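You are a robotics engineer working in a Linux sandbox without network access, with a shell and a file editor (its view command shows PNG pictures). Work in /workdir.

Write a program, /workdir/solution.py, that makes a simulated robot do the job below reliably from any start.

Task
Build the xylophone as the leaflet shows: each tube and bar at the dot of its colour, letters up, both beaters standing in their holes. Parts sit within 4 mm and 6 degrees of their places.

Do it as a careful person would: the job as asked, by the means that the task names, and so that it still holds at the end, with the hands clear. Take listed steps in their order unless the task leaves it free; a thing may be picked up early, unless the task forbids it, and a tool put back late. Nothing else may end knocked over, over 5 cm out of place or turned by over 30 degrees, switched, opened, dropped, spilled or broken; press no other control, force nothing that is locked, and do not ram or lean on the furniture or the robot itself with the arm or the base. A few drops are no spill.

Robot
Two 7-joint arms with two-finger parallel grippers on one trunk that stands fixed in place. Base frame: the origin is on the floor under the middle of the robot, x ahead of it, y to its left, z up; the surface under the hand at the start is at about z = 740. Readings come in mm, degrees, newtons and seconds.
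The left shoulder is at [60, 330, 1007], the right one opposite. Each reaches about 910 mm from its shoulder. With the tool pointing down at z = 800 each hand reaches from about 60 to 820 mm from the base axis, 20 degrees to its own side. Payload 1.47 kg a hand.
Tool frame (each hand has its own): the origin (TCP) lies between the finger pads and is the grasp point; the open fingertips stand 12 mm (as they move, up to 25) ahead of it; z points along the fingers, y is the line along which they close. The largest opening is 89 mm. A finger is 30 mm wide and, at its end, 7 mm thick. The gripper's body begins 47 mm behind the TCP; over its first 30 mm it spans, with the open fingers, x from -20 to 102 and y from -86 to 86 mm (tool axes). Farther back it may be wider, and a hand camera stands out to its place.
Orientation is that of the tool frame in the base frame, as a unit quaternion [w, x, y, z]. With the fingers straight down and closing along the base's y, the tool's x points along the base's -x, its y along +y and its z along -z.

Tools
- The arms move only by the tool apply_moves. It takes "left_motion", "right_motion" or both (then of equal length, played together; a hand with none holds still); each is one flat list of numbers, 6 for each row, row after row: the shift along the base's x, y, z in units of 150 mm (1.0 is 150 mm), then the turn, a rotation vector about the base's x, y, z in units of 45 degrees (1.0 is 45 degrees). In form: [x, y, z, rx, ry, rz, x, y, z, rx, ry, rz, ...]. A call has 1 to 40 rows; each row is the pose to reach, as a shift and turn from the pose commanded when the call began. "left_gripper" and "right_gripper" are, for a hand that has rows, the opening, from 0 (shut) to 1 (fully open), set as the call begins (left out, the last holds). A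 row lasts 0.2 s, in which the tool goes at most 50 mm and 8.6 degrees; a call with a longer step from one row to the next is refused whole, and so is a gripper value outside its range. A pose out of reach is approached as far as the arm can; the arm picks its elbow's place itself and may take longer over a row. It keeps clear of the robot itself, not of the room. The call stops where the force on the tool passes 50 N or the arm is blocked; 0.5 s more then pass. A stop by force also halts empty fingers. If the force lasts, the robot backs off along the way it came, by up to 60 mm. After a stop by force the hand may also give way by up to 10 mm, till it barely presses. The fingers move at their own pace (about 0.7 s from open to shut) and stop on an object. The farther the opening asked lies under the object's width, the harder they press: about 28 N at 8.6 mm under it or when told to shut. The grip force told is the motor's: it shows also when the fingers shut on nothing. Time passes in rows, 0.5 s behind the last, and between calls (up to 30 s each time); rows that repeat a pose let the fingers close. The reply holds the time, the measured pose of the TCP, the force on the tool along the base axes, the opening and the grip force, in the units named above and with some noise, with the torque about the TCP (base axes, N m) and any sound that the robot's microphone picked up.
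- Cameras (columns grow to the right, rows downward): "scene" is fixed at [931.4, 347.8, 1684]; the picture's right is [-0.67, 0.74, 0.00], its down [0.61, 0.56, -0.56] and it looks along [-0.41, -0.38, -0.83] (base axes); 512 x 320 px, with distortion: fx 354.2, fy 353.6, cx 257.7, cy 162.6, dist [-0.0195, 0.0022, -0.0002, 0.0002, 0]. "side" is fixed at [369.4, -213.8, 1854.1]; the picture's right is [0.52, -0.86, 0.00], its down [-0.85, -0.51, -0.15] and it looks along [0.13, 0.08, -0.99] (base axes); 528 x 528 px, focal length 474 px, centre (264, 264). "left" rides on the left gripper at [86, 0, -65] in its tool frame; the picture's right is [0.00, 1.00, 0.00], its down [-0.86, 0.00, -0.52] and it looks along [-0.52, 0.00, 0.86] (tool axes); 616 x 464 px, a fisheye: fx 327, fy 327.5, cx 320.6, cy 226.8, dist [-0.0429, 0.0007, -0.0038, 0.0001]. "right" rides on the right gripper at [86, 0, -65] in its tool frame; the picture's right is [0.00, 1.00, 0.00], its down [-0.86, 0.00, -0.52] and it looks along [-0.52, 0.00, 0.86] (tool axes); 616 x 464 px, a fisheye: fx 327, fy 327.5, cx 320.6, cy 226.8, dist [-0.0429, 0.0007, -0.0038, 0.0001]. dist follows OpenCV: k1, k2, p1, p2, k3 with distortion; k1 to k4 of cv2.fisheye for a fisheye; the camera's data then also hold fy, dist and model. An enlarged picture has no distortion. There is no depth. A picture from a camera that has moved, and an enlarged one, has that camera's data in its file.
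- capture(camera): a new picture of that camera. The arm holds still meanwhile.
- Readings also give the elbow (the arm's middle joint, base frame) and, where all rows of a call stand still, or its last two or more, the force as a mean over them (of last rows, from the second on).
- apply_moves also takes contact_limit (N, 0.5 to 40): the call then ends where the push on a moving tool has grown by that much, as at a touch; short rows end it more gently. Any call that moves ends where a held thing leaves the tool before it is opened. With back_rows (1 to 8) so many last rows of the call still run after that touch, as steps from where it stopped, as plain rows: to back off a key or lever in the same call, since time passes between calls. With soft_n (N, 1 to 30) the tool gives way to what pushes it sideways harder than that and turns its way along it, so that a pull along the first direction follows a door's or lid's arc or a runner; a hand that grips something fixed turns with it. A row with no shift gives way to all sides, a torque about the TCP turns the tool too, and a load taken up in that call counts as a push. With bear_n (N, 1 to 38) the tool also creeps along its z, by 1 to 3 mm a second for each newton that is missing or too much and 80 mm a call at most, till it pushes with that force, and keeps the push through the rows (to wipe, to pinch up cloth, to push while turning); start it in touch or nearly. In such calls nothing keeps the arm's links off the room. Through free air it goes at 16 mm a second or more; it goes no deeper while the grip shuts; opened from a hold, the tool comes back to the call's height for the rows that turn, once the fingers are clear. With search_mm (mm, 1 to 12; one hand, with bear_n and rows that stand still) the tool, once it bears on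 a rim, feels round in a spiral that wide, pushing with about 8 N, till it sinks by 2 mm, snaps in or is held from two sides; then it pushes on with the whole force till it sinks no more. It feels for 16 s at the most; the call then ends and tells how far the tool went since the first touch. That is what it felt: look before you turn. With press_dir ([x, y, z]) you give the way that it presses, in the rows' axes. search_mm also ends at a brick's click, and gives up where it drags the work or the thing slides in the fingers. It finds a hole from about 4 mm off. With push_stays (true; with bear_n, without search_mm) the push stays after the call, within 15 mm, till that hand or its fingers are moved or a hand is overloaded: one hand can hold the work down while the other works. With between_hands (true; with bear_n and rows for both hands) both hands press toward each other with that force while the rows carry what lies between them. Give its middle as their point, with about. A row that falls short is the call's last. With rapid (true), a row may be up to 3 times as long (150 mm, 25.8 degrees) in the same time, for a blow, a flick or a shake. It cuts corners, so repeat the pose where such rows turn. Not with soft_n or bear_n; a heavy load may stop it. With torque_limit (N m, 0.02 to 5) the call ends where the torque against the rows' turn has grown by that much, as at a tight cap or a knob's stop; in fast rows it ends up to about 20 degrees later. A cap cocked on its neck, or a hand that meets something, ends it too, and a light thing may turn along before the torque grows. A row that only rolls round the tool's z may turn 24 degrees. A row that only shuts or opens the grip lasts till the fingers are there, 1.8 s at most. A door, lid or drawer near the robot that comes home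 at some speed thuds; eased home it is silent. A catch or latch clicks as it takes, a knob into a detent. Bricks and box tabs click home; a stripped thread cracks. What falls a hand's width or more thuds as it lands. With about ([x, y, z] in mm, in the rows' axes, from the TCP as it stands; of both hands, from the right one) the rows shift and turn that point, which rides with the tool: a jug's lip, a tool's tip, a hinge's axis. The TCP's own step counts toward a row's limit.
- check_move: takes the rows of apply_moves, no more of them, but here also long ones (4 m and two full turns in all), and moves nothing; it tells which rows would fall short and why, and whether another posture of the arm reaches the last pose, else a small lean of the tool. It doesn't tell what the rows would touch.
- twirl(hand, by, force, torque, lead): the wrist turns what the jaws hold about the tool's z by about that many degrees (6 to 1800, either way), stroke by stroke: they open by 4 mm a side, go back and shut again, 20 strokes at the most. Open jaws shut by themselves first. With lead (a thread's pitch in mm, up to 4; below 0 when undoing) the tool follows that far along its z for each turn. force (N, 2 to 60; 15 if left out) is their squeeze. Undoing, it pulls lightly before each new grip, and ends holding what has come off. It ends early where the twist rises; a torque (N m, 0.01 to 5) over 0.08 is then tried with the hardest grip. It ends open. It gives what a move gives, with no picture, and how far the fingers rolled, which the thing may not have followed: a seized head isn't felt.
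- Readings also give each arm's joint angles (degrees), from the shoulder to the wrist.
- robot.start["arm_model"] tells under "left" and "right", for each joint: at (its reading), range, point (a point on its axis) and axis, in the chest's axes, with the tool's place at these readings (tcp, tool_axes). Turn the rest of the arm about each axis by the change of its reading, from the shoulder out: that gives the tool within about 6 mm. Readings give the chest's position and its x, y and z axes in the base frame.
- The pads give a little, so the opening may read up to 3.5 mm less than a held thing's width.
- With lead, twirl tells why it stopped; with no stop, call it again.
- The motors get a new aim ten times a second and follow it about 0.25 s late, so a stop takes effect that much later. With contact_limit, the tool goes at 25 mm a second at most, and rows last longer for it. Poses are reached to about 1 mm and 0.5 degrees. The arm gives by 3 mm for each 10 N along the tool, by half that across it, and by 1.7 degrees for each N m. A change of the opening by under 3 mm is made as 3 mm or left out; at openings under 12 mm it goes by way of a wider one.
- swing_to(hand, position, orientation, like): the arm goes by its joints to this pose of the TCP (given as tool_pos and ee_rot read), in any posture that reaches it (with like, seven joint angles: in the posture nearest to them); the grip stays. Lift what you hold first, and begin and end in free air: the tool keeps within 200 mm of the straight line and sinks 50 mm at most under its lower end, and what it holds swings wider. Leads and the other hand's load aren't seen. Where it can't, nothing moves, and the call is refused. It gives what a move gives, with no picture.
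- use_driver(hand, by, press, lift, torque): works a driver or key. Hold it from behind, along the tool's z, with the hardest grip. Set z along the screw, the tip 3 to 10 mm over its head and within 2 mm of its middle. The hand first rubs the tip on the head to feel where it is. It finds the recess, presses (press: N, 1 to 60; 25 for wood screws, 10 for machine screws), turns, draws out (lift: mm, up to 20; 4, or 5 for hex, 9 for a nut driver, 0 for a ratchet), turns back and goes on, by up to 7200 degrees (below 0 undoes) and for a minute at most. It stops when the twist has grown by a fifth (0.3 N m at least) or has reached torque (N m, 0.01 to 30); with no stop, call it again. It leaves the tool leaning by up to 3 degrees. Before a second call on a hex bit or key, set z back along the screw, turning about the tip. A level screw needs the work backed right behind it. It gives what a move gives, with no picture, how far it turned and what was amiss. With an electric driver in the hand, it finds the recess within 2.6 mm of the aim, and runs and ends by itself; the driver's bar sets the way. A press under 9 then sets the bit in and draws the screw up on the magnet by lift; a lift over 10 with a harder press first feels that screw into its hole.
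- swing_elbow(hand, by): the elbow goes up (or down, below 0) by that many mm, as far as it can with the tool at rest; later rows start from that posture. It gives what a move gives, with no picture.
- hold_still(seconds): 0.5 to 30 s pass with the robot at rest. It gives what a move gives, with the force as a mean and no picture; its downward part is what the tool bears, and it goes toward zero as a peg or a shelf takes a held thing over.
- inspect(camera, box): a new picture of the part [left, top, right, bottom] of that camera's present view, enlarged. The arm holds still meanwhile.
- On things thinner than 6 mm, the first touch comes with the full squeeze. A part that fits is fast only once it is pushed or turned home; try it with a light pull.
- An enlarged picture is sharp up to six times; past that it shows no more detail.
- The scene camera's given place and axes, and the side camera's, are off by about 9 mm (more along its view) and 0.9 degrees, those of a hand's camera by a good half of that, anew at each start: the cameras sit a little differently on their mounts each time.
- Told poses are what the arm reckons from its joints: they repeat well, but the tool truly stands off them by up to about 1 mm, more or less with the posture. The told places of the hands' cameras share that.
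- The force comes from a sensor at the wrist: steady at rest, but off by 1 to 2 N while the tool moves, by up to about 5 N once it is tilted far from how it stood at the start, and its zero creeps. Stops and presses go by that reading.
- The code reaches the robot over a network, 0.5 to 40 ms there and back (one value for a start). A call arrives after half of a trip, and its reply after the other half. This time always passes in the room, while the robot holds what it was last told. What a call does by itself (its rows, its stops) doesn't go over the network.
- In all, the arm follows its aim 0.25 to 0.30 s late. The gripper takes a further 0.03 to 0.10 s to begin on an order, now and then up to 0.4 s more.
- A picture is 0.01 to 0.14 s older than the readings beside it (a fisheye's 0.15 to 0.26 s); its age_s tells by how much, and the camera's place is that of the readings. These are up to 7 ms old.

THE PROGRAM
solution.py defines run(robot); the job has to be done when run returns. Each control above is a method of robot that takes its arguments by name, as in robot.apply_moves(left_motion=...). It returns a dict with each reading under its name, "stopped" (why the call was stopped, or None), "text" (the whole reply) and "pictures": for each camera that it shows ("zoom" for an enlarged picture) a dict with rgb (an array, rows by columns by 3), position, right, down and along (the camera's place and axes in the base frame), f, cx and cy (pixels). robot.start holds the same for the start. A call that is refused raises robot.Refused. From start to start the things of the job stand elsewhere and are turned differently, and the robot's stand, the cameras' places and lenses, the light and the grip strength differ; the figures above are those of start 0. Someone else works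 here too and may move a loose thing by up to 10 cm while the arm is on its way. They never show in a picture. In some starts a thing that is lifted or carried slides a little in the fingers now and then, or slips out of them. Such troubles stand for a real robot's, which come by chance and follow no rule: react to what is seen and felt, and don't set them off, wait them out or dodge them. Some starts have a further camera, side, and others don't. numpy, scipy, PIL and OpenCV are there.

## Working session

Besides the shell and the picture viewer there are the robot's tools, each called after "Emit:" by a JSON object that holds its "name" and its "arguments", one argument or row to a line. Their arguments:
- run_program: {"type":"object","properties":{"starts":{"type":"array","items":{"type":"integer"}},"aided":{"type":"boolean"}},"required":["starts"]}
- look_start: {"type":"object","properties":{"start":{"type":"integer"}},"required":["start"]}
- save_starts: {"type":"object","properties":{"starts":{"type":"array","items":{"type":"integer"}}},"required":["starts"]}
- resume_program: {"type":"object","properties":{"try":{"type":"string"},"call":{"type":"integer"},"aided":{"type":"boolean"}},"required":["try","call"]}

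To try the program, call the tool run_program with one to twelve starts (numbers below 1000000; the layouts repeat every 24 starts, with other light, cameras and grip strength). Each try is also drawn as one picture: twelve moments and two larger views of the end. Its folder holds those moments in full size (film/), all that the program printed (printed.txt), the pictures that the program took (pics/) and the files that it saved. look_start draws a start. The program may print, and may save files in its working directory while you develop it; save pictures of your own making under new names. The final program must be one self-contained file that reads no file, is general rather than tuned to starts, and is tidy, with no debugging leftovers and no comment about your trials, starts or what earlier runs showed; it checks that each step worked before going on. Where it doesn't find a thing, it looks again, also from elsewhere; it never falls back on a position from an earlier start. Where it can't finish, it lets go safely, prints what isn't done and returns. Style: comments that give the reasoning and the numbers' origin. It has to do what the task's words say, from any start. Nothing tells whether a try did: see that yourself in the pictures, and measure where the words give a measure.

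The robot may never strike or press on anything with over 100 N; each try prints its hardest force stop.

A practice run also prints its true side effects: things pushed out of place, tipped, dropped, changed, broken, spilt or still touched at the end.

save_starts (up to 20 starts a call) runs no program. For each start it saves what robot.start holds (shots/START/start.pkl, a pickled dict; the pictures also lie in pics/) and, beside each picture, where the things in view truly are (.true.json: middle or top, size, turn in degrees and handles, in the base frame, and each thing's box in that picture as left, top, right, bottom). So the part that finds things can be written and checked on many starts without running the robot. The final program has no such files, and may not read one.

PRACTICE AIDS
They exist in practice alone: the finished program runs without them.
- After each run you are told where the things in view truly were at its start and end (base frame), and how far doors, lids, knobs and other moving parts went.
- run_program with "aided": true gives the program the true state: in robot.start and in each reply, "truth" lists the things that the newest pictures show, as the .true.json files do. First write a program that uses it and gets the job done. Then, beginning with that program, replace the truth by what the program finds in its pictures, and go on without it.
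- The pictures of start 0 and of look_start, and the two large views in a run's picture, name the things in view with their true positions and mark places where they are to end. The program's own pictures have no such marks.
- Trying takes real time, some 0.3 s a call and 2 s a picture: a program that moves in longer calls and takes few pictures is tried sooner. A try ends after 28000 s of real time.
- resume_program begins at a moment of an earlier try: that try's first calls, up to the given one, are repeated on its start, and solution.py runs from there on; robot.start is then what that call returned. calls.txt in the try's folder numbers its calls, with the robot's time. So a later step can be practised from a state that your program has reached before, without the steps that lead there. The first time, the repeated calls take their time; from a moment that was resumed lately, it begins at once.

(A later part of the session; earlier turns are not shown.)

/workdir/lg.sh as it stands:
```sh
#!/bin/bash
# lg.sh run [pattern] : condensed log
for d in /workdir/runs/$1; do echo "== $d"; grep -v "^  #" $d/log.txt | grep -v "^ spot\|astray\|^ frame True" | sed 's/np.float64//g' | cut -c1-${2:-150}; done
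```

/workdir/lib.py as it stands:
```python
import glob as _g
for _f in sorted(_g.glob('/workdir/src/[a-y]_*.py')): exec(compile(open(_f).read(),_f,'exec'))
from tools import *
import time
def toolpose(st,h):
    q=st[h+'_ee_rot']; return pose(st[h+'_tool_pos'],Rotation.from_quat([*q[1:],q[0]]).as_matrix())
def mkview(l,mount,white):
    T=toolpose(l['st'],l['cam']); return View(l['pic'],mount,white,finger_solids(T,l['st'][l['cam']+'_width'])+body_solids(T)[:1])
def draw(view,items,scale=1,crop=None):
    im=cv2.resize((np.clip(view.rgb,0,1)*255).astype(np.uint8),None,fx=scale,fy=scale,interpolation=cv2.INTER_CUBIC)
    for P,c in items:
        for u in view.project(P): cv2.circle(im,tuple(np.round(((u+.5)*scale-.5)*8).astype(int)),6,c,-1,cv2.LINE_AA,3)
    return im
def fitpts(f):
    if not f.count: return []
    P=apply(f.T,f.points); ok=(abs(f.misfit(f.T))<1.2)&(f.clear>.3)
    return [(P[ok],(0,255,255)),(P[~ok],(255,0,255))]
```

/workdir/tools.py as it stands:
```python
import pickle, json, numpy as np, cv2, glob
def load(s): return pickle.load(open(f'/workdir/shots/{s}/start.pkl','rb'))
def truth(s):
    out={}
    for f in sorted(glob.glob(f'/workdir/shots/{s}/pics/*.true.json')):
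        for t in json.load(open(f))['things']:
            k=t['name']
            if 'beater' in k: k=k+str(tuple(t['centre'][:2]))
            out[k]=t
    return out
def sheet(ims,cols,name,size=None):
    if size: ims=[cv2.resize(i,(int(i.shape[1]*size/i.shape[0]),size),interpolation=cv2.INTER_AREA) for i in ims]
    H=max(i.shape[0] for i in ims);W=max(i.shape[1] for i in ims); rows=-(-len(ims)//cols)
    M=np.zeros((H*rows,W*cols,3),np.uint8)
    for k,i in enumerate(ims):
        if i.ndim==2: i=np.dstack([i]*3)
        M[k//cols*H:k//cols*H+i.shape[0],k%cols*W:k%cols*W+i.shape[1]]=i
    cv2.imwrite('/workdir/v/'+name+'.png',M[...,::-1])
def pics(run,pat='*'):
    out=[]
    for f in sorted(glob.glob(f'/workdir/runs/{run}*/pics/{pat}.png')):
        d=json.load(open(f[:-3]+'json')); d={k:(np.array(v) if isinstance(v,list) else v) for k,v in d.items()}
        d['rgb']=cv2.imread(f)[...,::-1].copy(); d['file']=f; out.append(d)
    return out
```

```bash
cd /workdir; export OMP_NUM_THREADS=1; python3 - <<'E'
from lib import *
for s in range(24):
    t=truth(s)
    P=np.array([v['centre'] for k,v in t.items() if 'resonator' in k]); B=np.array([v['centre'] for k,v in t.items() if k.endswith(' bar')]); M=np.array([v['centre'] for k,v in t.items() if 'beater' in k])
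    print(s,'tubes x',P[:,0].min(),P[:,0].max(),'y',P[:,1].min(),P[:,1].max(),'bars x',B[:,0].min(),B[:,0].max(),'y',B[:,1].min(),B[:,1].max(),'beat',M[:,:2].mean(0) if len(M) else '', [ (k[9:13],v['centre'][:2]) for k,v in t.items() if 'recorder' in k][:2])
E
./lg.sh 021_start33 140 | awk '/INSTALL blue tube/{f=1} f' | head -70; grep "spot.*blue tube" runs/021_start33/log.txt | head -5
```

```text
0 tubes x 495.0 647.0 y 97.0 329.0 bars x 455.0 745.0 y -379.0 -357.0 beat [706.  235.5] []
1 tubes x 445.0 635.0 y 178.0 379.0 bars x 465.0 786.0 y -350.0 -330.0 beat [705. 285.] [('midd', [467.0, 555.0])]
2 tubes x 501.0 699.0 y 135.0 368.0 bars x 525.0 815.0 y -357.0 -315.0 beat [768.5 287. ] [('midd', [517.0, 555.0])]
3 tubes x 495.0 635.0 y 179.0 325.0 bars x 456.0 758.0 y -329.0 -268.0 beat [705. 285.] []
4 tubes x 400.0 659.0 y 222.0 474.0 bars x 424.0 714.0 y -236.0 -213.0 beat [656. 385.] []
5 tubes x 489.0 663.0 y 172.0 427.0 bars x 465.0 773.0 y -280.0 -230.0 beat [723. 336.] [('midd', [467.0, 605.0])]
6 tubes x 493.0 635.0 y 150.0 381.0 bars x 469.0 755.0 y -330.0 -280.0 beat [706. 285.] []
7 tubes x 445.0 595.0 y 157.0 382.0 bars x 464.0 752.0 y -319.0 -291.0 beat [706.  285.5] []
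8 tubes x 414.0 671.0 y 166.0 330.0 bars x 430.0 719.0 y -332.0 -316.0 beat [624. 291.] []
9 tubes x 396.0 594.0 y 127.0 377.0 bars x 415.0 705.0 y -330.0 -240.0 beat [664. 286.] []
10 tubes x 486.0 642.0 y 145.0 375.0 bars x 465.0 789.0 y -363.0 -330.0 beat [711. 283.] []
11 tubes x 566.0 737.0 y 233.0 434.0 bars x 513.0 813.0 y -256.0 -224.0 beat [773.5 386. ] [('midd', [517.0, 655.0])]
12 tubes x 496.0 685.0 y 132.0 326.0 bars x 533.0 823.0 y -318.0 -310.0 beat [756. 286.] []
13 tubes x 551.0 734.0 y 153.0 376.0 bars x 530.0 820.0 y -295.0 -257.0 beat [768.  290.5] [('midd', [517.0, 555.0])]
14 tubes x 495.0 734.0 y 222.0 480.0 bars x 515.0 814.0 y -230.0 -158.0 beat [756. 386.] []
15 tubes x 525.0 713.0 y 139.0 332.0 bars x 526.0 816.0 y -381.0 -309.0 beat [756. 235.] [('head', [580.0, 547.0])]
16 tubes x 413.0 571.0 y 172.0 410.0 bars x 413.0 702.0 y -266.0 -242.0 beat [619.5 308. ] []
17 tubes x 445.0 585.0 y 156.0 325.0 bars x 412.0 715.0 y -293.0 -242.0 beat [655.  284.5] []
18 tubes x 488.0 635.0 y 184.0 430.0 bars x 483.0 773.0 y -279.0 -177.0 beat [705.  334.5] []
19 tubes x 522.0 743.0 y 194.0 400.0 bars x 516.0 806.0 y -328.0 -212.0 beat [736.  273.5] [('midd', [517.0, 555.0])]
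20 tubes x 544.0 749.0 y 46.0 279.0 bars x 515.0 805.0 y -430.0 -430.0 beat [755.5 182.5] []
21 tubes x 495.0 722.0 y 188.0 380.0 bars x 465.0 755.0 y -330.0 -330.0 beat [706.  285.5] [('head', [530.0, 597.0])]
22 tubes x 516.0 715.0 y 22.0 275.0 bars x 462.0 751.0 y -422.0 -370.0 beat [723.5 182. ] []
23 tubes x 515.0 732.0 y 91.0 331.0 bars x 523.0 829.0 y -364.0 -303.0 beat [755. 235.] [('midd', [517.0, 505.0])]
INSTALL blue tube call 631 cpu 561
 close v116 0.6 False 
 close v117 0.76 [654 469 753] err[279 91 2] tilt125/0
 close v118 0.63 [571 523 772] err[175 123 17] tilt115/0
 close v119 0.61 [699 507 773] err[303 104 8] tilt92/0
 close v120 0.61 [415 407 748] err[27 39 5] tilt152/0
 close v121 0.66 [649 473 759] err[277 96 2] tilt110/0
 close v122 0.64 [706 504 763] err[310 102 -6] tilt83/0
 close v123 0.59 False 
 close v124 0.67 [718 500 760] err[296 122 -7] tilt87/0
 close v125 0.67 [665 471 766] err[295 93 1] tilt94/0
 close v126 0.59 False 
 close v127 0.73 [664 469 758] err[294 92 -4] tilt98/0
 PICK 11.9 l az176 tilt-39 lean-26 open 49 direct
SETBACK #698 the fingers met something on the way down
 close v129 0.65 [707 451 769] err[311 99 1] tilt84/0
 close v130 0.66 [665 465 763] err[294 87 0] tilt98/0
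 PICK 18.8 l az-2 tilt13 lean-2 open 49 STAGE
SETBACK #716 the left arm was stopped: stopped in row 4 (left hand): the held thing left the tool
SETBACK #716 it slipped out of the fingers
 SPOT v132 blue tube 0.64 [393 376 785] err[19 7 30] tilt116/0
   TEXT ["left hand out of reach, approached as far as the arm can: row 1 (row 1: the arm would meet the robot's body; short by 29.0 mm and 
 close v133 0.33 False 
 SPOT v132 blue tube 0.61 [704 466 747] err[297 89 4] tilt154/0
 close v134 0.58 False 
 SPOT v135 blue tube 0.76 [571 463 794] err[200 85 22] tilt77/0
 close v136 0.72 [545 468 788] err[175 90 23] tilt92/0
 close v137 0.67 [548 463 792] err[177 84 25] tilt86/0
 close v138 0.67 [548 473 769] err[177 96 7] tilt99/0
 SPOT v135 blue tube 0.72 [698 444 791] err[302 91 35] tilt111/0
 close v139 0.69 [695 503 771] err[298 101 4] tilt89/0
 close v140 0.72 [696 501 782] err[300 99 13] tilt84/0
 close v141 0.65 [647 477 789] err[276 99 21] tilt86/0
 SPOT v142 blue tube 0.71 [700 463 765] err[279 88 -7] tilt77/0
 close v143 0.66 [696 464 771] err[275 89 5] tilt89/0
 close v144 0.62 [700 465 773] err[280 86 15] tilt108/0
 close v145 0.64 [614 474 782] err[193 98 14] tilt86/0
 SPOT v142 blue tube 0.6 [573 623 798] err[181 240 7] tilt16/0
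Traceback (most recent call last):
  File "solution.py", line 2076, in run
    try: DEV(_Tap(robot)) if 'DEV' in globals() else _run(_Tap(robot))
         ~~~^^^^^^^^^^^^^
  File "solution.py", line 2084, in DEV
    _run(robot)
    ~~~~^^^^^^^
  File "solution.py", line 1994, in run
    step()
    ~~~~^^
  File "solution.py", line 1984, in build
    self.install(part)
    ~~~~~~~~~~~~^^^^^^
  File "solution.py", line 2011, in g
    r=f(self,*a,**k)
  File "solution.py", line 1945, in install
    plan = self.approach(part)
  File "solution.py", line 1694, in approach
    self.search(part)
    ~~~~~~~~~~~^^^^^^
  File "solution.py", line 1549, in search
    if self.confirm(part):
       ~~~~~~~~~~~~^^^^^^
  File "solution.py", line 1529, in confirm
    mark = self.look_closely(self.look_at(before, 220, 47, bearing), part)
                             ~~~~~~~~~~~~^^^^^^^^^^^^^^^^^^^^^^^^^^
  File "solution.py", line 1397, in look_at
    self.travel(arm, T, OPEN)
    ~~~~~~~~~~~^^^^^^^^^^^^^^
  File "solution.py", line 1379, in travel
    self.go(up)
    ~~~~~~~^^^^
```

```bash
cd /workdir; ./lg.sh 021_start29 140 | awk '/INSTALL orange tube/{f=1} /INSTALL blue tube/{f=0} f' | grep -v "^ grip\|^ peck" | head -130
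```

```text
INSTALL orange tube call 87 cpu 45
 close v22 1.0 [513 292 821] err[0 1 0] tilt0/0
 PICK 2.3 l az60 tilt33 lean-0 open 49 direct
SETBACK #94 the left arm was stopped: stopped in row 5 (left hand): the held thing left the tool
 SPOT v24 orange tube 0.83 [528 542 755] err[14 229 5] tilt148/0
 close v25 0.79 [466 611 757] err[-47 281 -27] tilt89/0
 close v26 0.75 [466 610 762] err[-46 279 -25] tilt83/0
 close v27 0.54 False 
 close v28 0.62 [466 607 762] err[-46 277 -26] tilt83/0
 PICK 3.5 l az90 tilt-35 lean2 open 49 direct
SETBACK #124 the left arm was stopped: stopped in row 22 (left hand): the held thing left the tool
 SPOT v30 orange tube 0.85 [601 -28 857] err[3 -240 100] tilt88/87
 close v31 0.8 [601 -30 857] err[3 -241 100] tilt87/87
 close v32 0.77 [598 -30 841] err[-1 -240 89] tilt94/87
 close v33 0.72 [600 -31 855] err[2 -242 104] tilt95/87
SETBACK #142 no hand has room and reach to take it
 SPOT v35 orange tube 0.0 False 
 SPOT v36 orange tube 0.87 [601 -30 856] err[3 -241 98] tilt86/87
 close v37 0.72 [601 -30 857] err[2 -241 100] tilt88/87
 close v38 0.74 [599 -30 848] err[1 -240 95] tilt92/87
 close v39 0.74 [599 -32 852] err[1 -242 104] tilt101/87
 close v40 0.4 False 
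 close v41 0.7 [597 -31 842] err[-1 -241 88] tilt93/87
SETBACK #173 no hand has room and reach to take it
 SPOT v43 orange tube 0.0 False 
 SPOT v44 orange tube 0.82 [601 -30 856] err[3 -241 98] tilt86/87
 close v45 0.78 [601 -29 856] err[2 -240 100] tilt87/87
 close v46 0.73 [596 -29 838] err[-2 -240 86] tilt94/87
 close v47 0.72 [501 -39 844] err[-21 -243 86] tilt86/87
SETBACK #193 no hand has room and reach to take it
INSTALL yellow tube call 195 cpu 327
 close v48 1.0 [663 174 809] err[0 1 1] tilt0/0
 PICK 2.1 l az-75 tilt33 lean-0 open 49 direct
SETBACK #202 the left arm was stopped: stopped in row 5 (left hand): the held thing left the tool
 SPOT v50 yellow tube 0.96 [751 161 758] err[1 2 0] tilt86/87
 close v51 0.96 [750 160 762] err[0 0 3] tilt82/87
 close v52 0.92 [752 160 758] err[1 0 1] tilt86/87
 PICK 21.2 l az-9 tilt9 lean-2 open 49 STAGE
   TEXT ['heard: thud']
INJECT at [616 290 822]
SETBACK #224 injected drop
SETBACK #224 it slipped out of the fingers
 SPOT v54 yellow tube 0.88 [655 288 765] err[0 1 -3] tilt90/90
 close v55 0.87 [656 288 769] err[1 1 -1] tilt86/90
 close v56 0.82 [654 289 765] err[-1 1 -3] tilt90/90
 close v57 0.79 [656 289 767] err[1 2 0] tilt91/90
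 close v58 0.89 [656 288 766] err[0 1 0] tilt92/90
 PICK 21.9 l az-130 tilt-3 lean2 open 84 STAGE
 let go [691 192 781] tilt 87
 close v60 0.86 [803 176 758] err[1 2 1] tilt86/87
 close v61 0.91 [803 175 758] err[1 2 1] tilt86/87
 PICK 25.4 l az71 tilt9 lean18 open 49 STAGE
SETBACK #271 the fingers met something on the way down
 close v63 0.82 [805 176 756] err[2 3 1] tilt90/87
 PICK 25.8 l az-108 tilt5 lean-15 open 49 STAGE
 let go [552 371 770] tilt 87
 close v65 0.94 [550 367 771] err[0 0 -1] tilt86/87
 PICK 6.9 l az90 tilt-38 lean0 open 49 direct
 let go [555 -10 883] tilt 0
 CHECK v68 yellow tube 1.0 [-1.2 0.9 2.1 -0.2 0 0] err[0 0 1] tilt0/0
INSTALL green tube call 311 cpu 461
 close v69 0.95 [640 428 798] err[1 1 1] tilt0/0
 PICK 2.5 l az60 tilt41 lean-0 open 49 direct
INJECT at [618 252 888]
SETBACK #321 injected drop
 SPOT v71 green tube 0.99 [626 304 803] err[0 2 -9] tilt0/0
 close v72 0.8 [626 303 810] err[0 1 -3] tilt0/0
 close v73 0.94 [626 303 812] err[0 1 0] tilt0/0
 PICK 2.4 l az60 tilt33 lean-0 open 49 direct
SETBACK #339 the fingers shut to 0 mm, not 33
 close v75 0.5 False 
 close v76 0.99 [639 354 812] err[0 1 -1] tilt0/0
 close v77 1.0 [639 354 812] err[0 1 0] tilt0/0
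 PICK 2.4 l az-60 tilt33 lean0 open 49 direct
SETBACK #402 the arm doesn't reach there
 let go [561 336 812] tilt 0
 close v91 1.0 [559 336 812] err[-1 1 -1] tilt0/0
 PICK 2.4 l az-60 tilt33 lean0 open 49 direct
SETBACK #517 it doesn't go in
 let go [692 188 756] tilt 86
 close v118 0.96 [693 184 759] err[1 2 1] tilt85/86
 PICK 14.2 l az89 tilt-14 lean15 open 49 direct
SETBACK #547 it can't be put there as it is held
SETBACK #549 the left arm was stopped: stopped in row 5 (left hand): the held thing left the tool
SETBACK #549 it slipped out of the fingers
 SPOT v123 green tube 1.0 [594 348 803] err[0 0 -9] tilt0/0
 close v124 1.0 [595 349 809] err[1 1 -3] tilt0/0
 close v125 1.0 [595 349 812] err[1 1 0] tilt0/0
 PICK 2.3 l az60 tilt33 lean-0 open 49 direct
 let go [601 -11 857] tilt 0
 CHECK v146 green tube 1.0 [0 -0.4 0.4 -0.2 0.4 0] err[0 1 0] tilt1/0
```

```bash
cd /workdir; export OMP_NUM_THREADS=1; ./lg.sh 021_start27 140 | awk '/INSTALL yellow tube/{f=1} f' | head -60;  python3 dbg.py 021_start29 24: 25: 30: 021_start27 27: 28: 29: && echo ok
```

```text
INSTALL yellow tube call 105 cpu 56
 close v25 1.0 [620 181 808] err[0 1 0] tilt0/0
 PICK 2.0 l az-75 tilt33 lean-0 open 49 direct
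   TEXT ['heard: thud']
INJECT at [582 43 980]
SETBACK #115 injected drop
 SPOT v27 yellow tube 0.57 [602 88 761] err[-20 7 27] tilt166/84
 SPOT v28 yellow tube 0.53 [591 71 742] err[-28 0 8] tilt175/84
 SPOT v29 yellow tube 0.32 [886 -62 811] err[267 -136 10] tilt0/84
 SPOT v30 yellow tube 0.68 [612 99 783] err[-30 0 15] tilt88/84
 close v31 0.35 False 
 SPOT v30 yellow tube 0.51 [618 94 762] err[-23 -5 -6] tilt88/84
 SPOT v32 yellow tube 0.67 [585 69 845] err[-11 17 66] tilt70/84
 close v33 0.55 False 
 SPOT v32 yellow tube 0.61 [591 74 869] err[-5 22 90] tilt70/84
 close v34 0.54 False 
 SPOT v35 yellow tube 0.25 [468 -224 843] err[-151 -298 42] tilt0/84
 SPOT v36 yellow tube 0.0 False 
 SPOT v37 yellow tube 0.35 [588 132 743] err[-31 58 10] tilt180/84
 SPOT v38 yellow tube 0.51 [628 151 752] err[-1 54 8] tilt134/84
 SPOT v39 yellow tube 0.0 False 
 SPOT v40 yellow tube 0.0 False 
 SPOT v41 yellow tube 0.67 [603 92 765] err[-17 13 32] tilt172/84
 close v42 0.73 [609 87 759] err[-18 9 24] tilt164/84
 close v43 0.0 False 
 close v44 0.64 [604 91 754] err[-16 14 21] tilt174/84
 close v45 0.1 False 
 close v46 0.62 [603 91 751] err[-16 14 18] tilt175/84
 close v47 0.19 False 
 close v48 0.61 [603 92 749] err[-16 14 16] tilt175/84
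 close v49 0.15 False 
 close v50 0.61 [603 91 747] err[-16 14 14] tilt175/84
 DRAG 6.1 l az-124 tilt31 lean-40 [-31 36 0]
 close v51 0.65 [597 112 743] err[-21 13 13] tilt170/72
 close v52 0.63 [593 115 752] err[-1 2 13] tilt135/72
 close v53 0.62 [596 110 745] err[-20 15 14] tilt164/72
 close v54 0.61 [592 115 753] err[1 1 11] tilt127/72
 close v55 0.59 False 
 close v56 0.59 False 
 SPOT v57 yellow tube 0.71 [636 94 796] err[-2 1 10] tilt46/72
 close v58 0.95 [645 90 779] err[1 0 2] tilt66/72
 close v59 0.93 [647 93 777] err[1 1 2] tilt69/72
 DRAG 7.6 l az34 tilt-20 lean40 [-16 45 0]
 close v60 0.44 False 
 close v61 0.63 [587 118 756] err[0 1 -3] tilt94/72
 close v62 0.55 False 
 close v63 0.57 False 
 SPOT v64 yellow tube 0.6 [596 112 752] err[1 1 14] tilt135/72
 SPOT v65 yellow tube 0.82 [644 99 793] err[1 5 9] tilt52/72
 close v66 1.0 [646 88 780] err[0 0 4] tilt65/72
 close v67 1.0 [649 92 777] err[2 2 3] tilt69/72
 DRAG 7.1 l az38 tilt-20 lean40 [-84 33 0]
 close v68 0.27 False 
 close v69 0.6 [584 115 755] err[-1 2 4] tilt108/72
 close v70 0.71 [627 100 785] err[-16 8 6] tilt61/72
 close v71 0.66 [586 111 756] err[3 1 3] tilt107/72
 close v72 0.67 [643 102 788] err[0 4 8] tilt57/72
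 close v73 0.59 False 
 DRAG 10.2 l az21 tilt0 lean22 [-87 -21 0]
 close v74 0.61 [585 108 753] err[0 4 11] tilt129/72
ok
```

View /workdir/v/a.png

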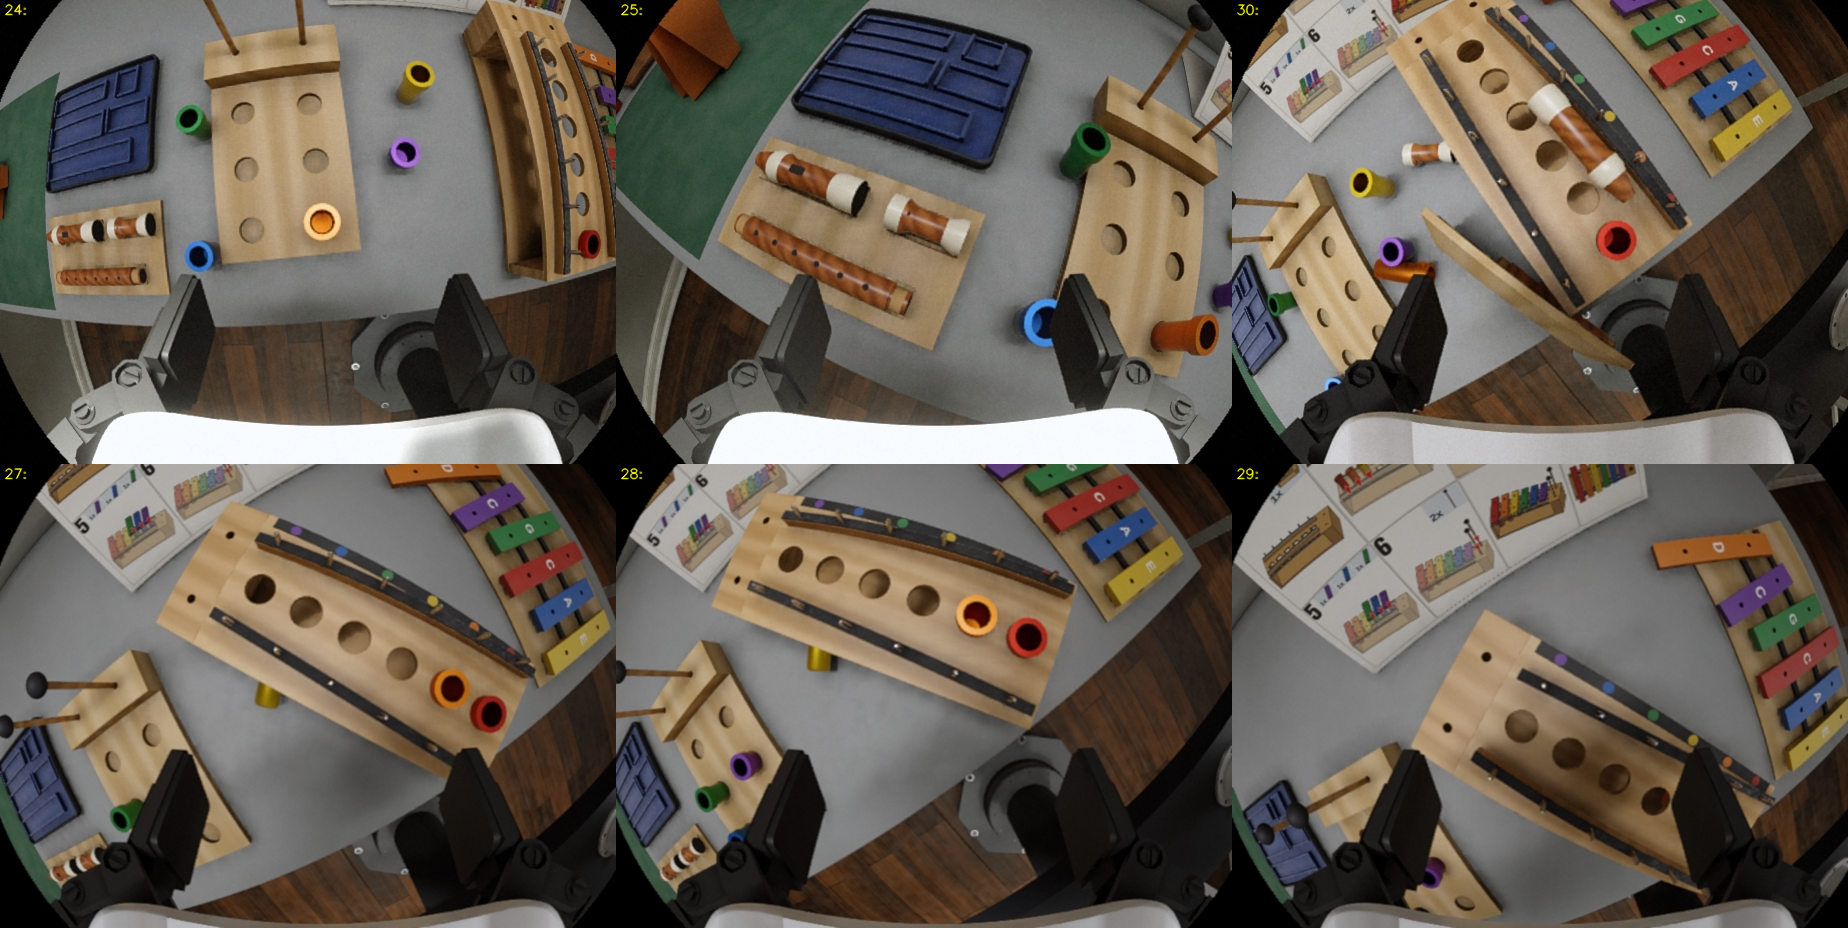

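```bash
cd /workdir && wc -l src/*.py && cat src/a_head.py src/g_scene.py
```

```text
   147 src/a_head.py
   247 src/b_view.py
   121 src/c_frame.py
   439 src/d_parts.py
   221 src/e_arm.py
   122 src/f_plan.py
   286 src/g_scene.py
   415 src/h_job.py
  1998 total
"""Builds the xylophone in the leaflet's order: six tubes, six bars, two beaters.

Everything is found with the two hand cameras, by fitting the known shapes of the parts to
the edges in a picture. Each camera's mount is first calibrated on the frame. For the tight
fits, the held part and the frame are measured in one and the same picture, so that errors of
the arm and of the camera's place cancel. Lengths are in mm, angles in degrees, and a pose is
a 4 x 4 matrix in the base frame unless said otherwise.
"""
import contextlib
import functools
import itertools
from collections import namedtuple

import cv2
import numpy as np
from scipy.ndimage import maximum_filter1d
from scipy.optimize import least_squares
from scipy.spatial.transform import Rotation

# ---------------------------------------------------------------- geometry

X, Y, Z = np.eye(3)
inv = np.linalg.inv
norm = np.linalg.norm


def pose(position=(0, 0, 0), axes=np.eye(3)):
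    T = np.eye(4)
    T[:3, :3], T[:3, 3] = axes, position
    return T


def turn(axis, degrees):
    return pose(axes=Rotation.from_rotvec(np.multiply(axis, degrees), degrees=True).as_matrix())


def apply(T, points):
    return np.asarray(points, float) @ T[:3, :3].T + T[:3, 3]


def unit(v):
    return v / np.maximum(norm(v, axis=-1, keepdims=True), 1e-9)


def nudge(T, d):
    """T shifted by d[:3] and turned about its own origin by d[3:], both in base axes."""
    return pose(T[:3, 3] + d[:3], turn(d[3:], 1)[:3, :3] @ T[:3, :3])


def gap(A, B):
    """The d for which nudge(A, d) is B."""
    rotation = Rotation.from_matrix(B[:3, :3] @ A[:3, :3].T)
    return np.r_[B[:3, 3] - A[:3, 3], rotation.as_rotvec(degrees=True)]


def raised(T, height):
    return pose(Z * height) @ T


def heading(v):
    return np.degrees(np.arctan2(v[1], v[0]))


def angle(a, b):
    return np.degrees(np.arccos(np.clip(unit(a) @ unit(b), -1, 1)))


def wrap(degrees):
    return (degrees + 180) % 360 - 180


def ramp(x, low, high):
    """0 at low, 1 at high, straight between."""
    return np.clip((x - low) / (high - low), 0, 1)


def grid(*axes):
    return np.stack(np.meshgrid(*axes, indexing="ij"), -1).reshape(-1, len(axes)).astype(float)


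class Solid:
    """A box, or a cylinder along its z, that can be hit or can hide what lies behind it."""

    def __init__(self, T, low, high, round_=False):
        self.T = T @ pose(np.add(low, high) / 2)
        self.half = np.abs(np.subtract(high, low)) / 2
        self.round = round_
        extent = np.abs(self.T[:3, :3]) @ self.half
        self.low, self.high = self.T[:3, 3] - extent, self.T[:3, 3] + extent

    def local(self, points):
        return (points - self.T[:3, 3]) @ self.T[:3, :3]

    def distance(self, points):
        """Below 0 for points inside."""
        x, y, z = np.tensordot(self.T[:3, :3].T, points - self.T[:3, 3], (1, -1))
        a = (np.sqrt(x * x + y * y) if self.round else np.abs(x)) - self.half[0]
        b = np.minimum(a, 0) if self.round else np.abs(y) - self.half[1]
        c = np.abs(z) - self.half[2]
        outside = np.sqrt(np.maximum(a, 0) ** 2 + np.maximum(b, 0) ** 2 + np.maximum(c, 0) ** 2)
        return outside + np.minimum(np.maximum(np.maximum(a, b), c), 0)

    def hides(self, eye, points, grow):
        """Whether the lines of sight pass through the solid, grown by so many mm."""
        start = self.local(eye)
        way = self.local(points) - start + 1e-9
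        half = self.half + grow
        a, b = (-half - start) / way, (half - start) / way
        enter, leave = np.minimum(a, b), np.maximum(a, b)
        if self.round:
            square = (way[:, :2] ** 2).sum(1)
            middle = -way[:, :2] @ start[:2] / square
            spread = middle ** 2 - (start[:2] @ start[:2] - half[0] ** 2) / square
            spread = np.sign(spread) * np.sqrt(np.abs(spread))
            enter[:, :2], leave[:, :2] = (middle - spread)[:, None], (middle + spread)[:, None]
        return np.maximum(enter.max(1), 0) < np.minimum(leave.min(1), 1)

    def surface(self, step):
        counts = np.ceil(2 * self.half / step).astype(int) + 1
        p = grid(*(np.linspace(-1, 1, n) for n in counts))
        p = p[np.abs(p).max(1) > 0.999]
        if self.round:
            flat = p[:, :2]
            p[:, :2] = unit(flat) * np.abs(flat).max(1, keepdims=True)
        return apply(self.T, p * self.half)


def cylinder(T, radius, z0, z1):
    return Solid(T, (-radius, -radius, z0), (radius, radius, z1), True)


def hidden(eye, points, solids, grow):
    out = np.zeros(len(points), bool)
    for solid in solids:
        out |= solid.hides(eye, points, grow)
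    return out


def clearance(points, solids, enough=100.0):
    """The least distance from the points (last two axes) to any of the solids, up to enough."""
    least = np.full(points.shape[:-2], float(enough))
    flat = points.reshape(-1, 3).T.copy()
    low, high = flat.min(1) - enough, flat.max(1) + enough
    for solid in solids:
        if (solid.low < high).all() and (solid.high > low).all():
            least = np.minimum(least, solid.distance(points).min(-1))
    return least


# ---------------------------------------------------------------- where things are

SURE = 0.8          # true fits mostly get marks above this
FAIR = 0.72         # look-alikes stay below this
LIKELY = 0.6        # worth a closer look
CELL = 4.0
CELLS = grid(np.arange(440, 841, CELL), np.arange(-400, 521, CELL), [TABLE]).reshape(101, -1, 3)


def table(top):
    return Solid(np.eye(4), (0, -900, 0), (1200, 900, top))


class Scene:
    """Keeps track of the frame and the parts, and takes the hands round them."""

    def __init__(self, robot):
        readings = dict(robot.start)
        self.left, self.right = Arm(robot, readings, "left"), Arm(robot, readings, "right")
        self.frame, self.board = Frame(), Board()
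        self.tubes, self.bars = [Tube(i) for i in range(6)], [Bar(i) for i in range(6)]
        self.beaters = [Beater(i, self.board) for i in range(2)]
        self.parts = [*self.tubes, *self.bars, *self.beaters]
        self.even = np.zeros(CELLS.shape[:2])   # how far round each cell no edge was seen
        self.arm = None                         # the one that is away from home

    def solids(self, without=None):
        solids = [] if self.frame.T is None else self.frame.solids(self.frame.T)
        for part in self.parts:
            if part is not without and part.T is not None:
                solids += part.solids(part.T)
        return solids + self.board.block

    def obstacles(self, part, level=TABLE + 5):
        """Also what is low: the tubes' board, and the table as high as the other boards on it."""
        return [*self.solids(part), *self.board.slab, table(np.clip(level, TABLE, TABLE + 5))]

    # ------------------------------------------------------------ getting about

    def go(self, *waypoints, **options):
        stopped = self.arm.move(*waypoints, **options)
        if stopped:
            raise Setback(f"the {self.arm.side} arm was stopped: {stopped}")

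    def carry(self, goal, load=(), droop=0.0):
        """Takes hand and load to the goal, no higher than keeps them 15 mm clear on the way.

        The frame is easily pushed, so it is cleared even if the load hangs lower by the droop.
        """
        arm = self.arm
        points = np.vstack([hand_points(round(arm.width))[::3], *(solid.surface(8) for solid in load)])
        solids = [*self.solids(), table(TABLE + 25)]        # for low things that aren't known
        if droop > 15:
            solids.append(self.frame.solids(raised(self.frame.T, Frame.PIN_TOP + droop - 15))[0])
        way = [arm.tool, *arm.between(arm.tool, goal, 16)]
        heights = []
        for T in way:
            clear = (h for h in range(0, 300, 8) if clearance(apply(T, points) + Z * h, solids, 20) > 15)
            heights.append(T[2, 3] + next(clear, 300))
        # Rise a step early and sink a step late, and don't dip between two obstacles.
        heights = maximum_filter1d(heights, 3)
        heights = np.minimum(np.maximum.accumulate(heights), np.maximum.accumulate(heights[::-1])[::-1])
        self.go(*(arm.within_reach(raised(T, z - T[2, 3])) for T, z in zip(way, heights)), goal, step=24)

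    def travel(self, arm, goal, opening):
        """Takes an empty hand to the goal: on a long way up, across by the joints, and down."""
        if self.arm not in (None, arm):
            self.park()
        self.arm = arm
        if norm(gap(arm.tool, goal)) < 70:
            self.carry(goal)
            if abs(arm.width - opening) > 10:
                arm.set_fingers(opening)
            return
        # A swing may sink by 50 mm. Nothing stands higher than the beaters, wherever they are.
        top = max([TABLE + 180, *(p.T[2, 3] for p in self.beaters if p.T is not None)]) + 75
        up, over = (arm.within_reach(raised(T, max(0, top - apply(T, hand_points(OPEN))[:, 2].min())))
                    for T in (arm.tool, goal))
        if norm(gap(arm.tool, up)) > 5:
            self.go(up)
        if arm.swing(over):
            raise Setback(f"the {arm.side} arm was stopped on its way")
        self.go(goal, opening=opening)

    def park(self):
        if self.arm:
            self.travel(self.arm, self.arm.home, OPEN)
            self.arm = None

    def look_at(self, target, distance, tilt=31, bearing=0, arm=None):
        """A picture from that far, or from higher where the hand has no room."""
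        if arm is None:
            near = self.left if target[1] > 0 else self.right
            arm = self.arm if self.arm and target[1] * self.arm.sign > -100 else near
        T = arm.viewpoint(np.asarray(target, float), bearing * arm.sign, tilt, distance)
        while arm.room([T], OPEN, self.solids()) < 25:
            T = arm.within_reach(raised(T, 15))
        self.travel(arm, T, OPEN)
        return arm.look()

    # ------------------------------------------------------------ the frame

    def fit_frame(self, view, guess, screens=()):
        slack = [10, 10, 10, 1.5, 1.5, 4]       # enough for a camera not yet calibrated
        for reach in (8, 3):
            built_in = [s for part in self.parts if part.seated for s in part.solids(guess @ part.place)]
            fit = Fit(view, self.frame, guess, slack, reach, [*screens, *built_in])
            guess = fit.T
        return fit

    def spot_frame(self, view, screens=()):
        """The frame's fit, wherever it stands in the picture; None if it isn't there."""
        layers = self.frame.template([bar.slot for bar in self.bars if bar.seated])
        fits = [self.fit_frame(view, pose((x, y, DECK)) @ turn(Z, yaw + half), screens)
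                for _, x, y, yaw in scan(view, layers, (600, 0), 280, np.arange(0, 360, 4), 4, 6)
                for half in (0, 180)]
        best = max(fits, key=lambda fit: fit.support * ramp(fit.count, 0, 100))
        return best if best.support > 0.77 and best.count > 80 else None

    def set_frame(self, T):
        self.frame.T = T
        for part in self.parts:
            if part.seated:
                part.T = T @ part.place

    def find_frame(self, arm):
        for x, y, height in ((590, 120, 380), (540, 20, 320), (680, 40, 340), (600, 250, 340)):
            fit = self.spot_frame(self.look_at((x, y * arm.sign, DECK), height, arm=arm))
            if fit:
                return self.set_frame(fit.T)
        raise Setback("the frame wasn't found")

    def review_frame(self):
        if not self.follow_frame(self.look_at(self.frame.T[:3, 3], 280)):
            self.find_frame(self.arm)

    def calibrate_camera(self, arm):
        """The frame is seen from all round; what is left over is the camera's mount error."""
        for _ in range(3):
            if self.frame.T is None:
                self.find_frame(arm)
            fits = []
            # Only views off its middle tell the camera's roll from the frame's turn.
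            for x, y, bearing, tilt in ((0, 130, 70, 31), (0, 0, -40, 52), (0, -80, -70, 31),
                                        (-100, 0, 0, 31), (0, 0, 0, 15)):
                view = self.look_at(self.frame.T[:3, 3] + (x, y * arm.sign, 0), 260, tilt, bearing, arm)
                fit = self.fit_frame(view, self.frame.T)
                if fit.support < 0.77:
                    fit = self.spot_frame(view)
                if fit:
                    fits.append(fit)
                    self.frame.T = fit.T
            if len(fits) >= 4:
                mount, T, misfit = calibrate(fits)
                if misfit < 5:
                    arm.mount = mount
                    return self.set_frame(T)
            self.frame.T = None
        raise Setback(f"the {arm.side} camera couldn't be calibrated")

    def follow_frame(self, view, screens=()):
        """Measures the frame anew. Returns False if it is seen not to be where it was."""
        screens = [*screens, *(s for p in self.parts if p.T is not None for s in p.solids(p.T))]
        level = pose((*self.frame.T[:2, 3], DECK)) @ turn(Z, heading(self.frame.T[:3, 0]))
        fit = Fit(view, self.frame, level, [2, 2, 0.5, 0.1, 0.1, 1], 3, screens)
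        if fit.support < SURE:
            wider = Fit(view, self.frame, level, [8, 8, 0.5, 0.1, 0.1, 3], 8, screens)
            fit = wider if wider.support > max(fit.support + 0.1, FAIR) else fit
        if fit.count > 60 and fit.support > 0.6:
            self.set_frame(fit.T)
        return fit.count <= 60 or fit.support > 0.6

    # ------------------------------------------------------------ the parts

    def spot(self, view, part, centre, radius, rests, mistaken=()):
        """The part's best sighting in the picture, as (mark, pose)."""
        screens = self.solids(part)
        twins = [solid for other in self.parts if other is not part and other.stuff == part.stuff
                 and other.T is not None for solid in other.solids(other.T)]
        found = [(0.0, None)]

        def possible(T):
            """Not inside the frame, in mid-air or off the table, and not the other part of its
            colour, seen nearer than it is."""
            beyond, points = 2 * apply(T, part.outline(T)[0]) - view.eye, part.points(T)
            return (screens[0].distance(T[:3, 3]) > 0 and clearance(points, [*screens, table(TABLE + 20)]) < 25
                    and 410 < points[:, 0].mean() < 900 and hidden(view.eye, beyond, twins, 2).mean() < 0.5
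                    and all(norm(apply(T, part.middle) - wrong) > 15 for wrong in mistaken))

        for order, rest in enumerate(rests):
            found += [(mark - 0.03 * (order > 0), T) for mark, T in
                      part.sightings(view, rest, centre, radius, screens) if possible(T)]
            found.sort(key=lambda sighting: -sighting[0])
            if found[0][0] > SURE + 0.05:
                return found[0]
        better = [part.shake(view, *sighting, screens) for sighting in found[:4] if sighting[0] > 0.35]
        return max([found[0], *(s for s in better if possible(s[1]))], key=lambda sighting: sighting[0])

    def note_even_spots(self, view):
        seen = view.sees(CELLS.reshape(-1, 3), self.solids()[:1]).reshape(self.even.shape)
        even = seen & (view.sample("uneven", view.project(CELLS)) < 0.5)
        self.even = np.maximum(self.even, CELL * cv2.distanceTransform(np.uint8(even), cv2.DIST_L2, 5))

    def survey(self, arm, parts, spots):
        """Looks straight down on the spots and keeps the best sighting of each part."""
        marks = dict.fromkeys(parts, LIKELY)
        for x, y in spots:
            view = self.look_at((x, y, TABLE), 370, arm=arm)
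            self.note_even_spots(view)
            for part in parts:
                if marks[part] < SURE + 0.1:
                    mark, T = self.spot(view, part, view.eye, 290, part.rests()[:2])
                    if mark > marks[part]:
                        marks[part], part.T = mark, T

    def note_board(self):
        """The beaters tell roughly where their board is, and its outline tells the rest."""
        if all(beater.T is not None for beater in self.beaters):
            a, b = sorted((beater.T[:2, 3] for beater in self.beaters), key=lambda point: -point[1])
            if abs(norm(b - a) - 80) < 15:
                guess = pose((*(a + b) / 2, TABLE)) @ turn(Z, heading(b - a) + 90)
                view = self.look_at(apply(guess, X * Board.FRONT / 2), 300)
                fit = Fit(view, self.board, guess, [3, 3, 0.1, 0.1, 0.1, 3], 15, self.solids())
                self.board.put(fit.T)

    def confirm(self, part):
        """A look-alike doesn't stay where it is when it is seen nearer and from other sides."""
        for bearing in (0, 50, -50):
            before = apply(part.T, part.middle)
            mark = self.look_closely(self.look_at(before, 220, 47, bearing), part)
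            if mark <= LIKELY:
                return False
            steady = norm(apply(part.T, part.middle) - before) < 12
            if part.seated or mark > (FAIR if steady else SURE + 0.05):
                return True
        return False

    def search(self, part):
        """Looks for the part all over the table, beginning where it was last."""
        first, mistaken = part.last_seen, []
        spots = sorted(grid([500, 700], [-380, -190, 0, 190, 380]), key=lambda spot: norm(spot - first))
        for x, y in [first, *spots, *(spot + (90, 60) for spot in spots[:4])]:
            view = self.look_at((x, y, TABLE), 370)
            self.note_even_spots(view)
            for _ in range(2):
                mark, part.T = self.spot(view, part, view.eye, 250, part.rests() + part.odd_rests(), mistaken)
                if mark < LIKELY:
                    break
                mistaken.append(apply(part.T, part.middle))
                if self.confirm(part):
                    return
            part.lose(first)
        raise Lost("it wasn't found")

    def look_closely(self, view, wanted):
        """Measures the wanted part and its neighbours anew, and returns the wanted one's mark."""
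        centre = apply(wanted.T, wanted.middle)
        for part in [p for p in self.parts if p is not wanted and not p.seated] + [wanted]:
            mark, T, rests, screens = 0.0, None, part.rests(), self.solids(part)
            if part.T is not None:
                middle = apply(part.T, part.middle)
                if part is not wanted and (norm(middle - centre) > 170
                                           or part.in_sight(view, part.T, screens) < 0.7):
                    continue
                mark, T = part.shake(view, *part.judge(view, part.T, screens), screens)
                rests.insert(0, pose(-middle * [1, 1, 0]) @ part.T)
            if mark < SURE:
                again = self.spot(view, part, centre if T is None else middle, 130, rests)
                if again[0] > mark + 0.05:
                    mark, T = again
            if mark > (LIKELY if part is wanted else SURE):
                part.T = T
            elif part.T is not None and (part is wanted or mark < 0.35):
                part.lose(middle)
        if mark > LIKELY and norm((wanted.T - self.frame.T @ wanted.place)[:3, 3]) < 10:
            self.check(view, wanted)
        return mark

    def check(self, view, part):
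        """Notes whether the part is seen to sit in its place."""
        self.follow_frame(view)
        place = self.frame.T @ part.place
        part.seated, T = part.sits(view, place, self.solids(part))
        part.T = place if part.seated else T
```

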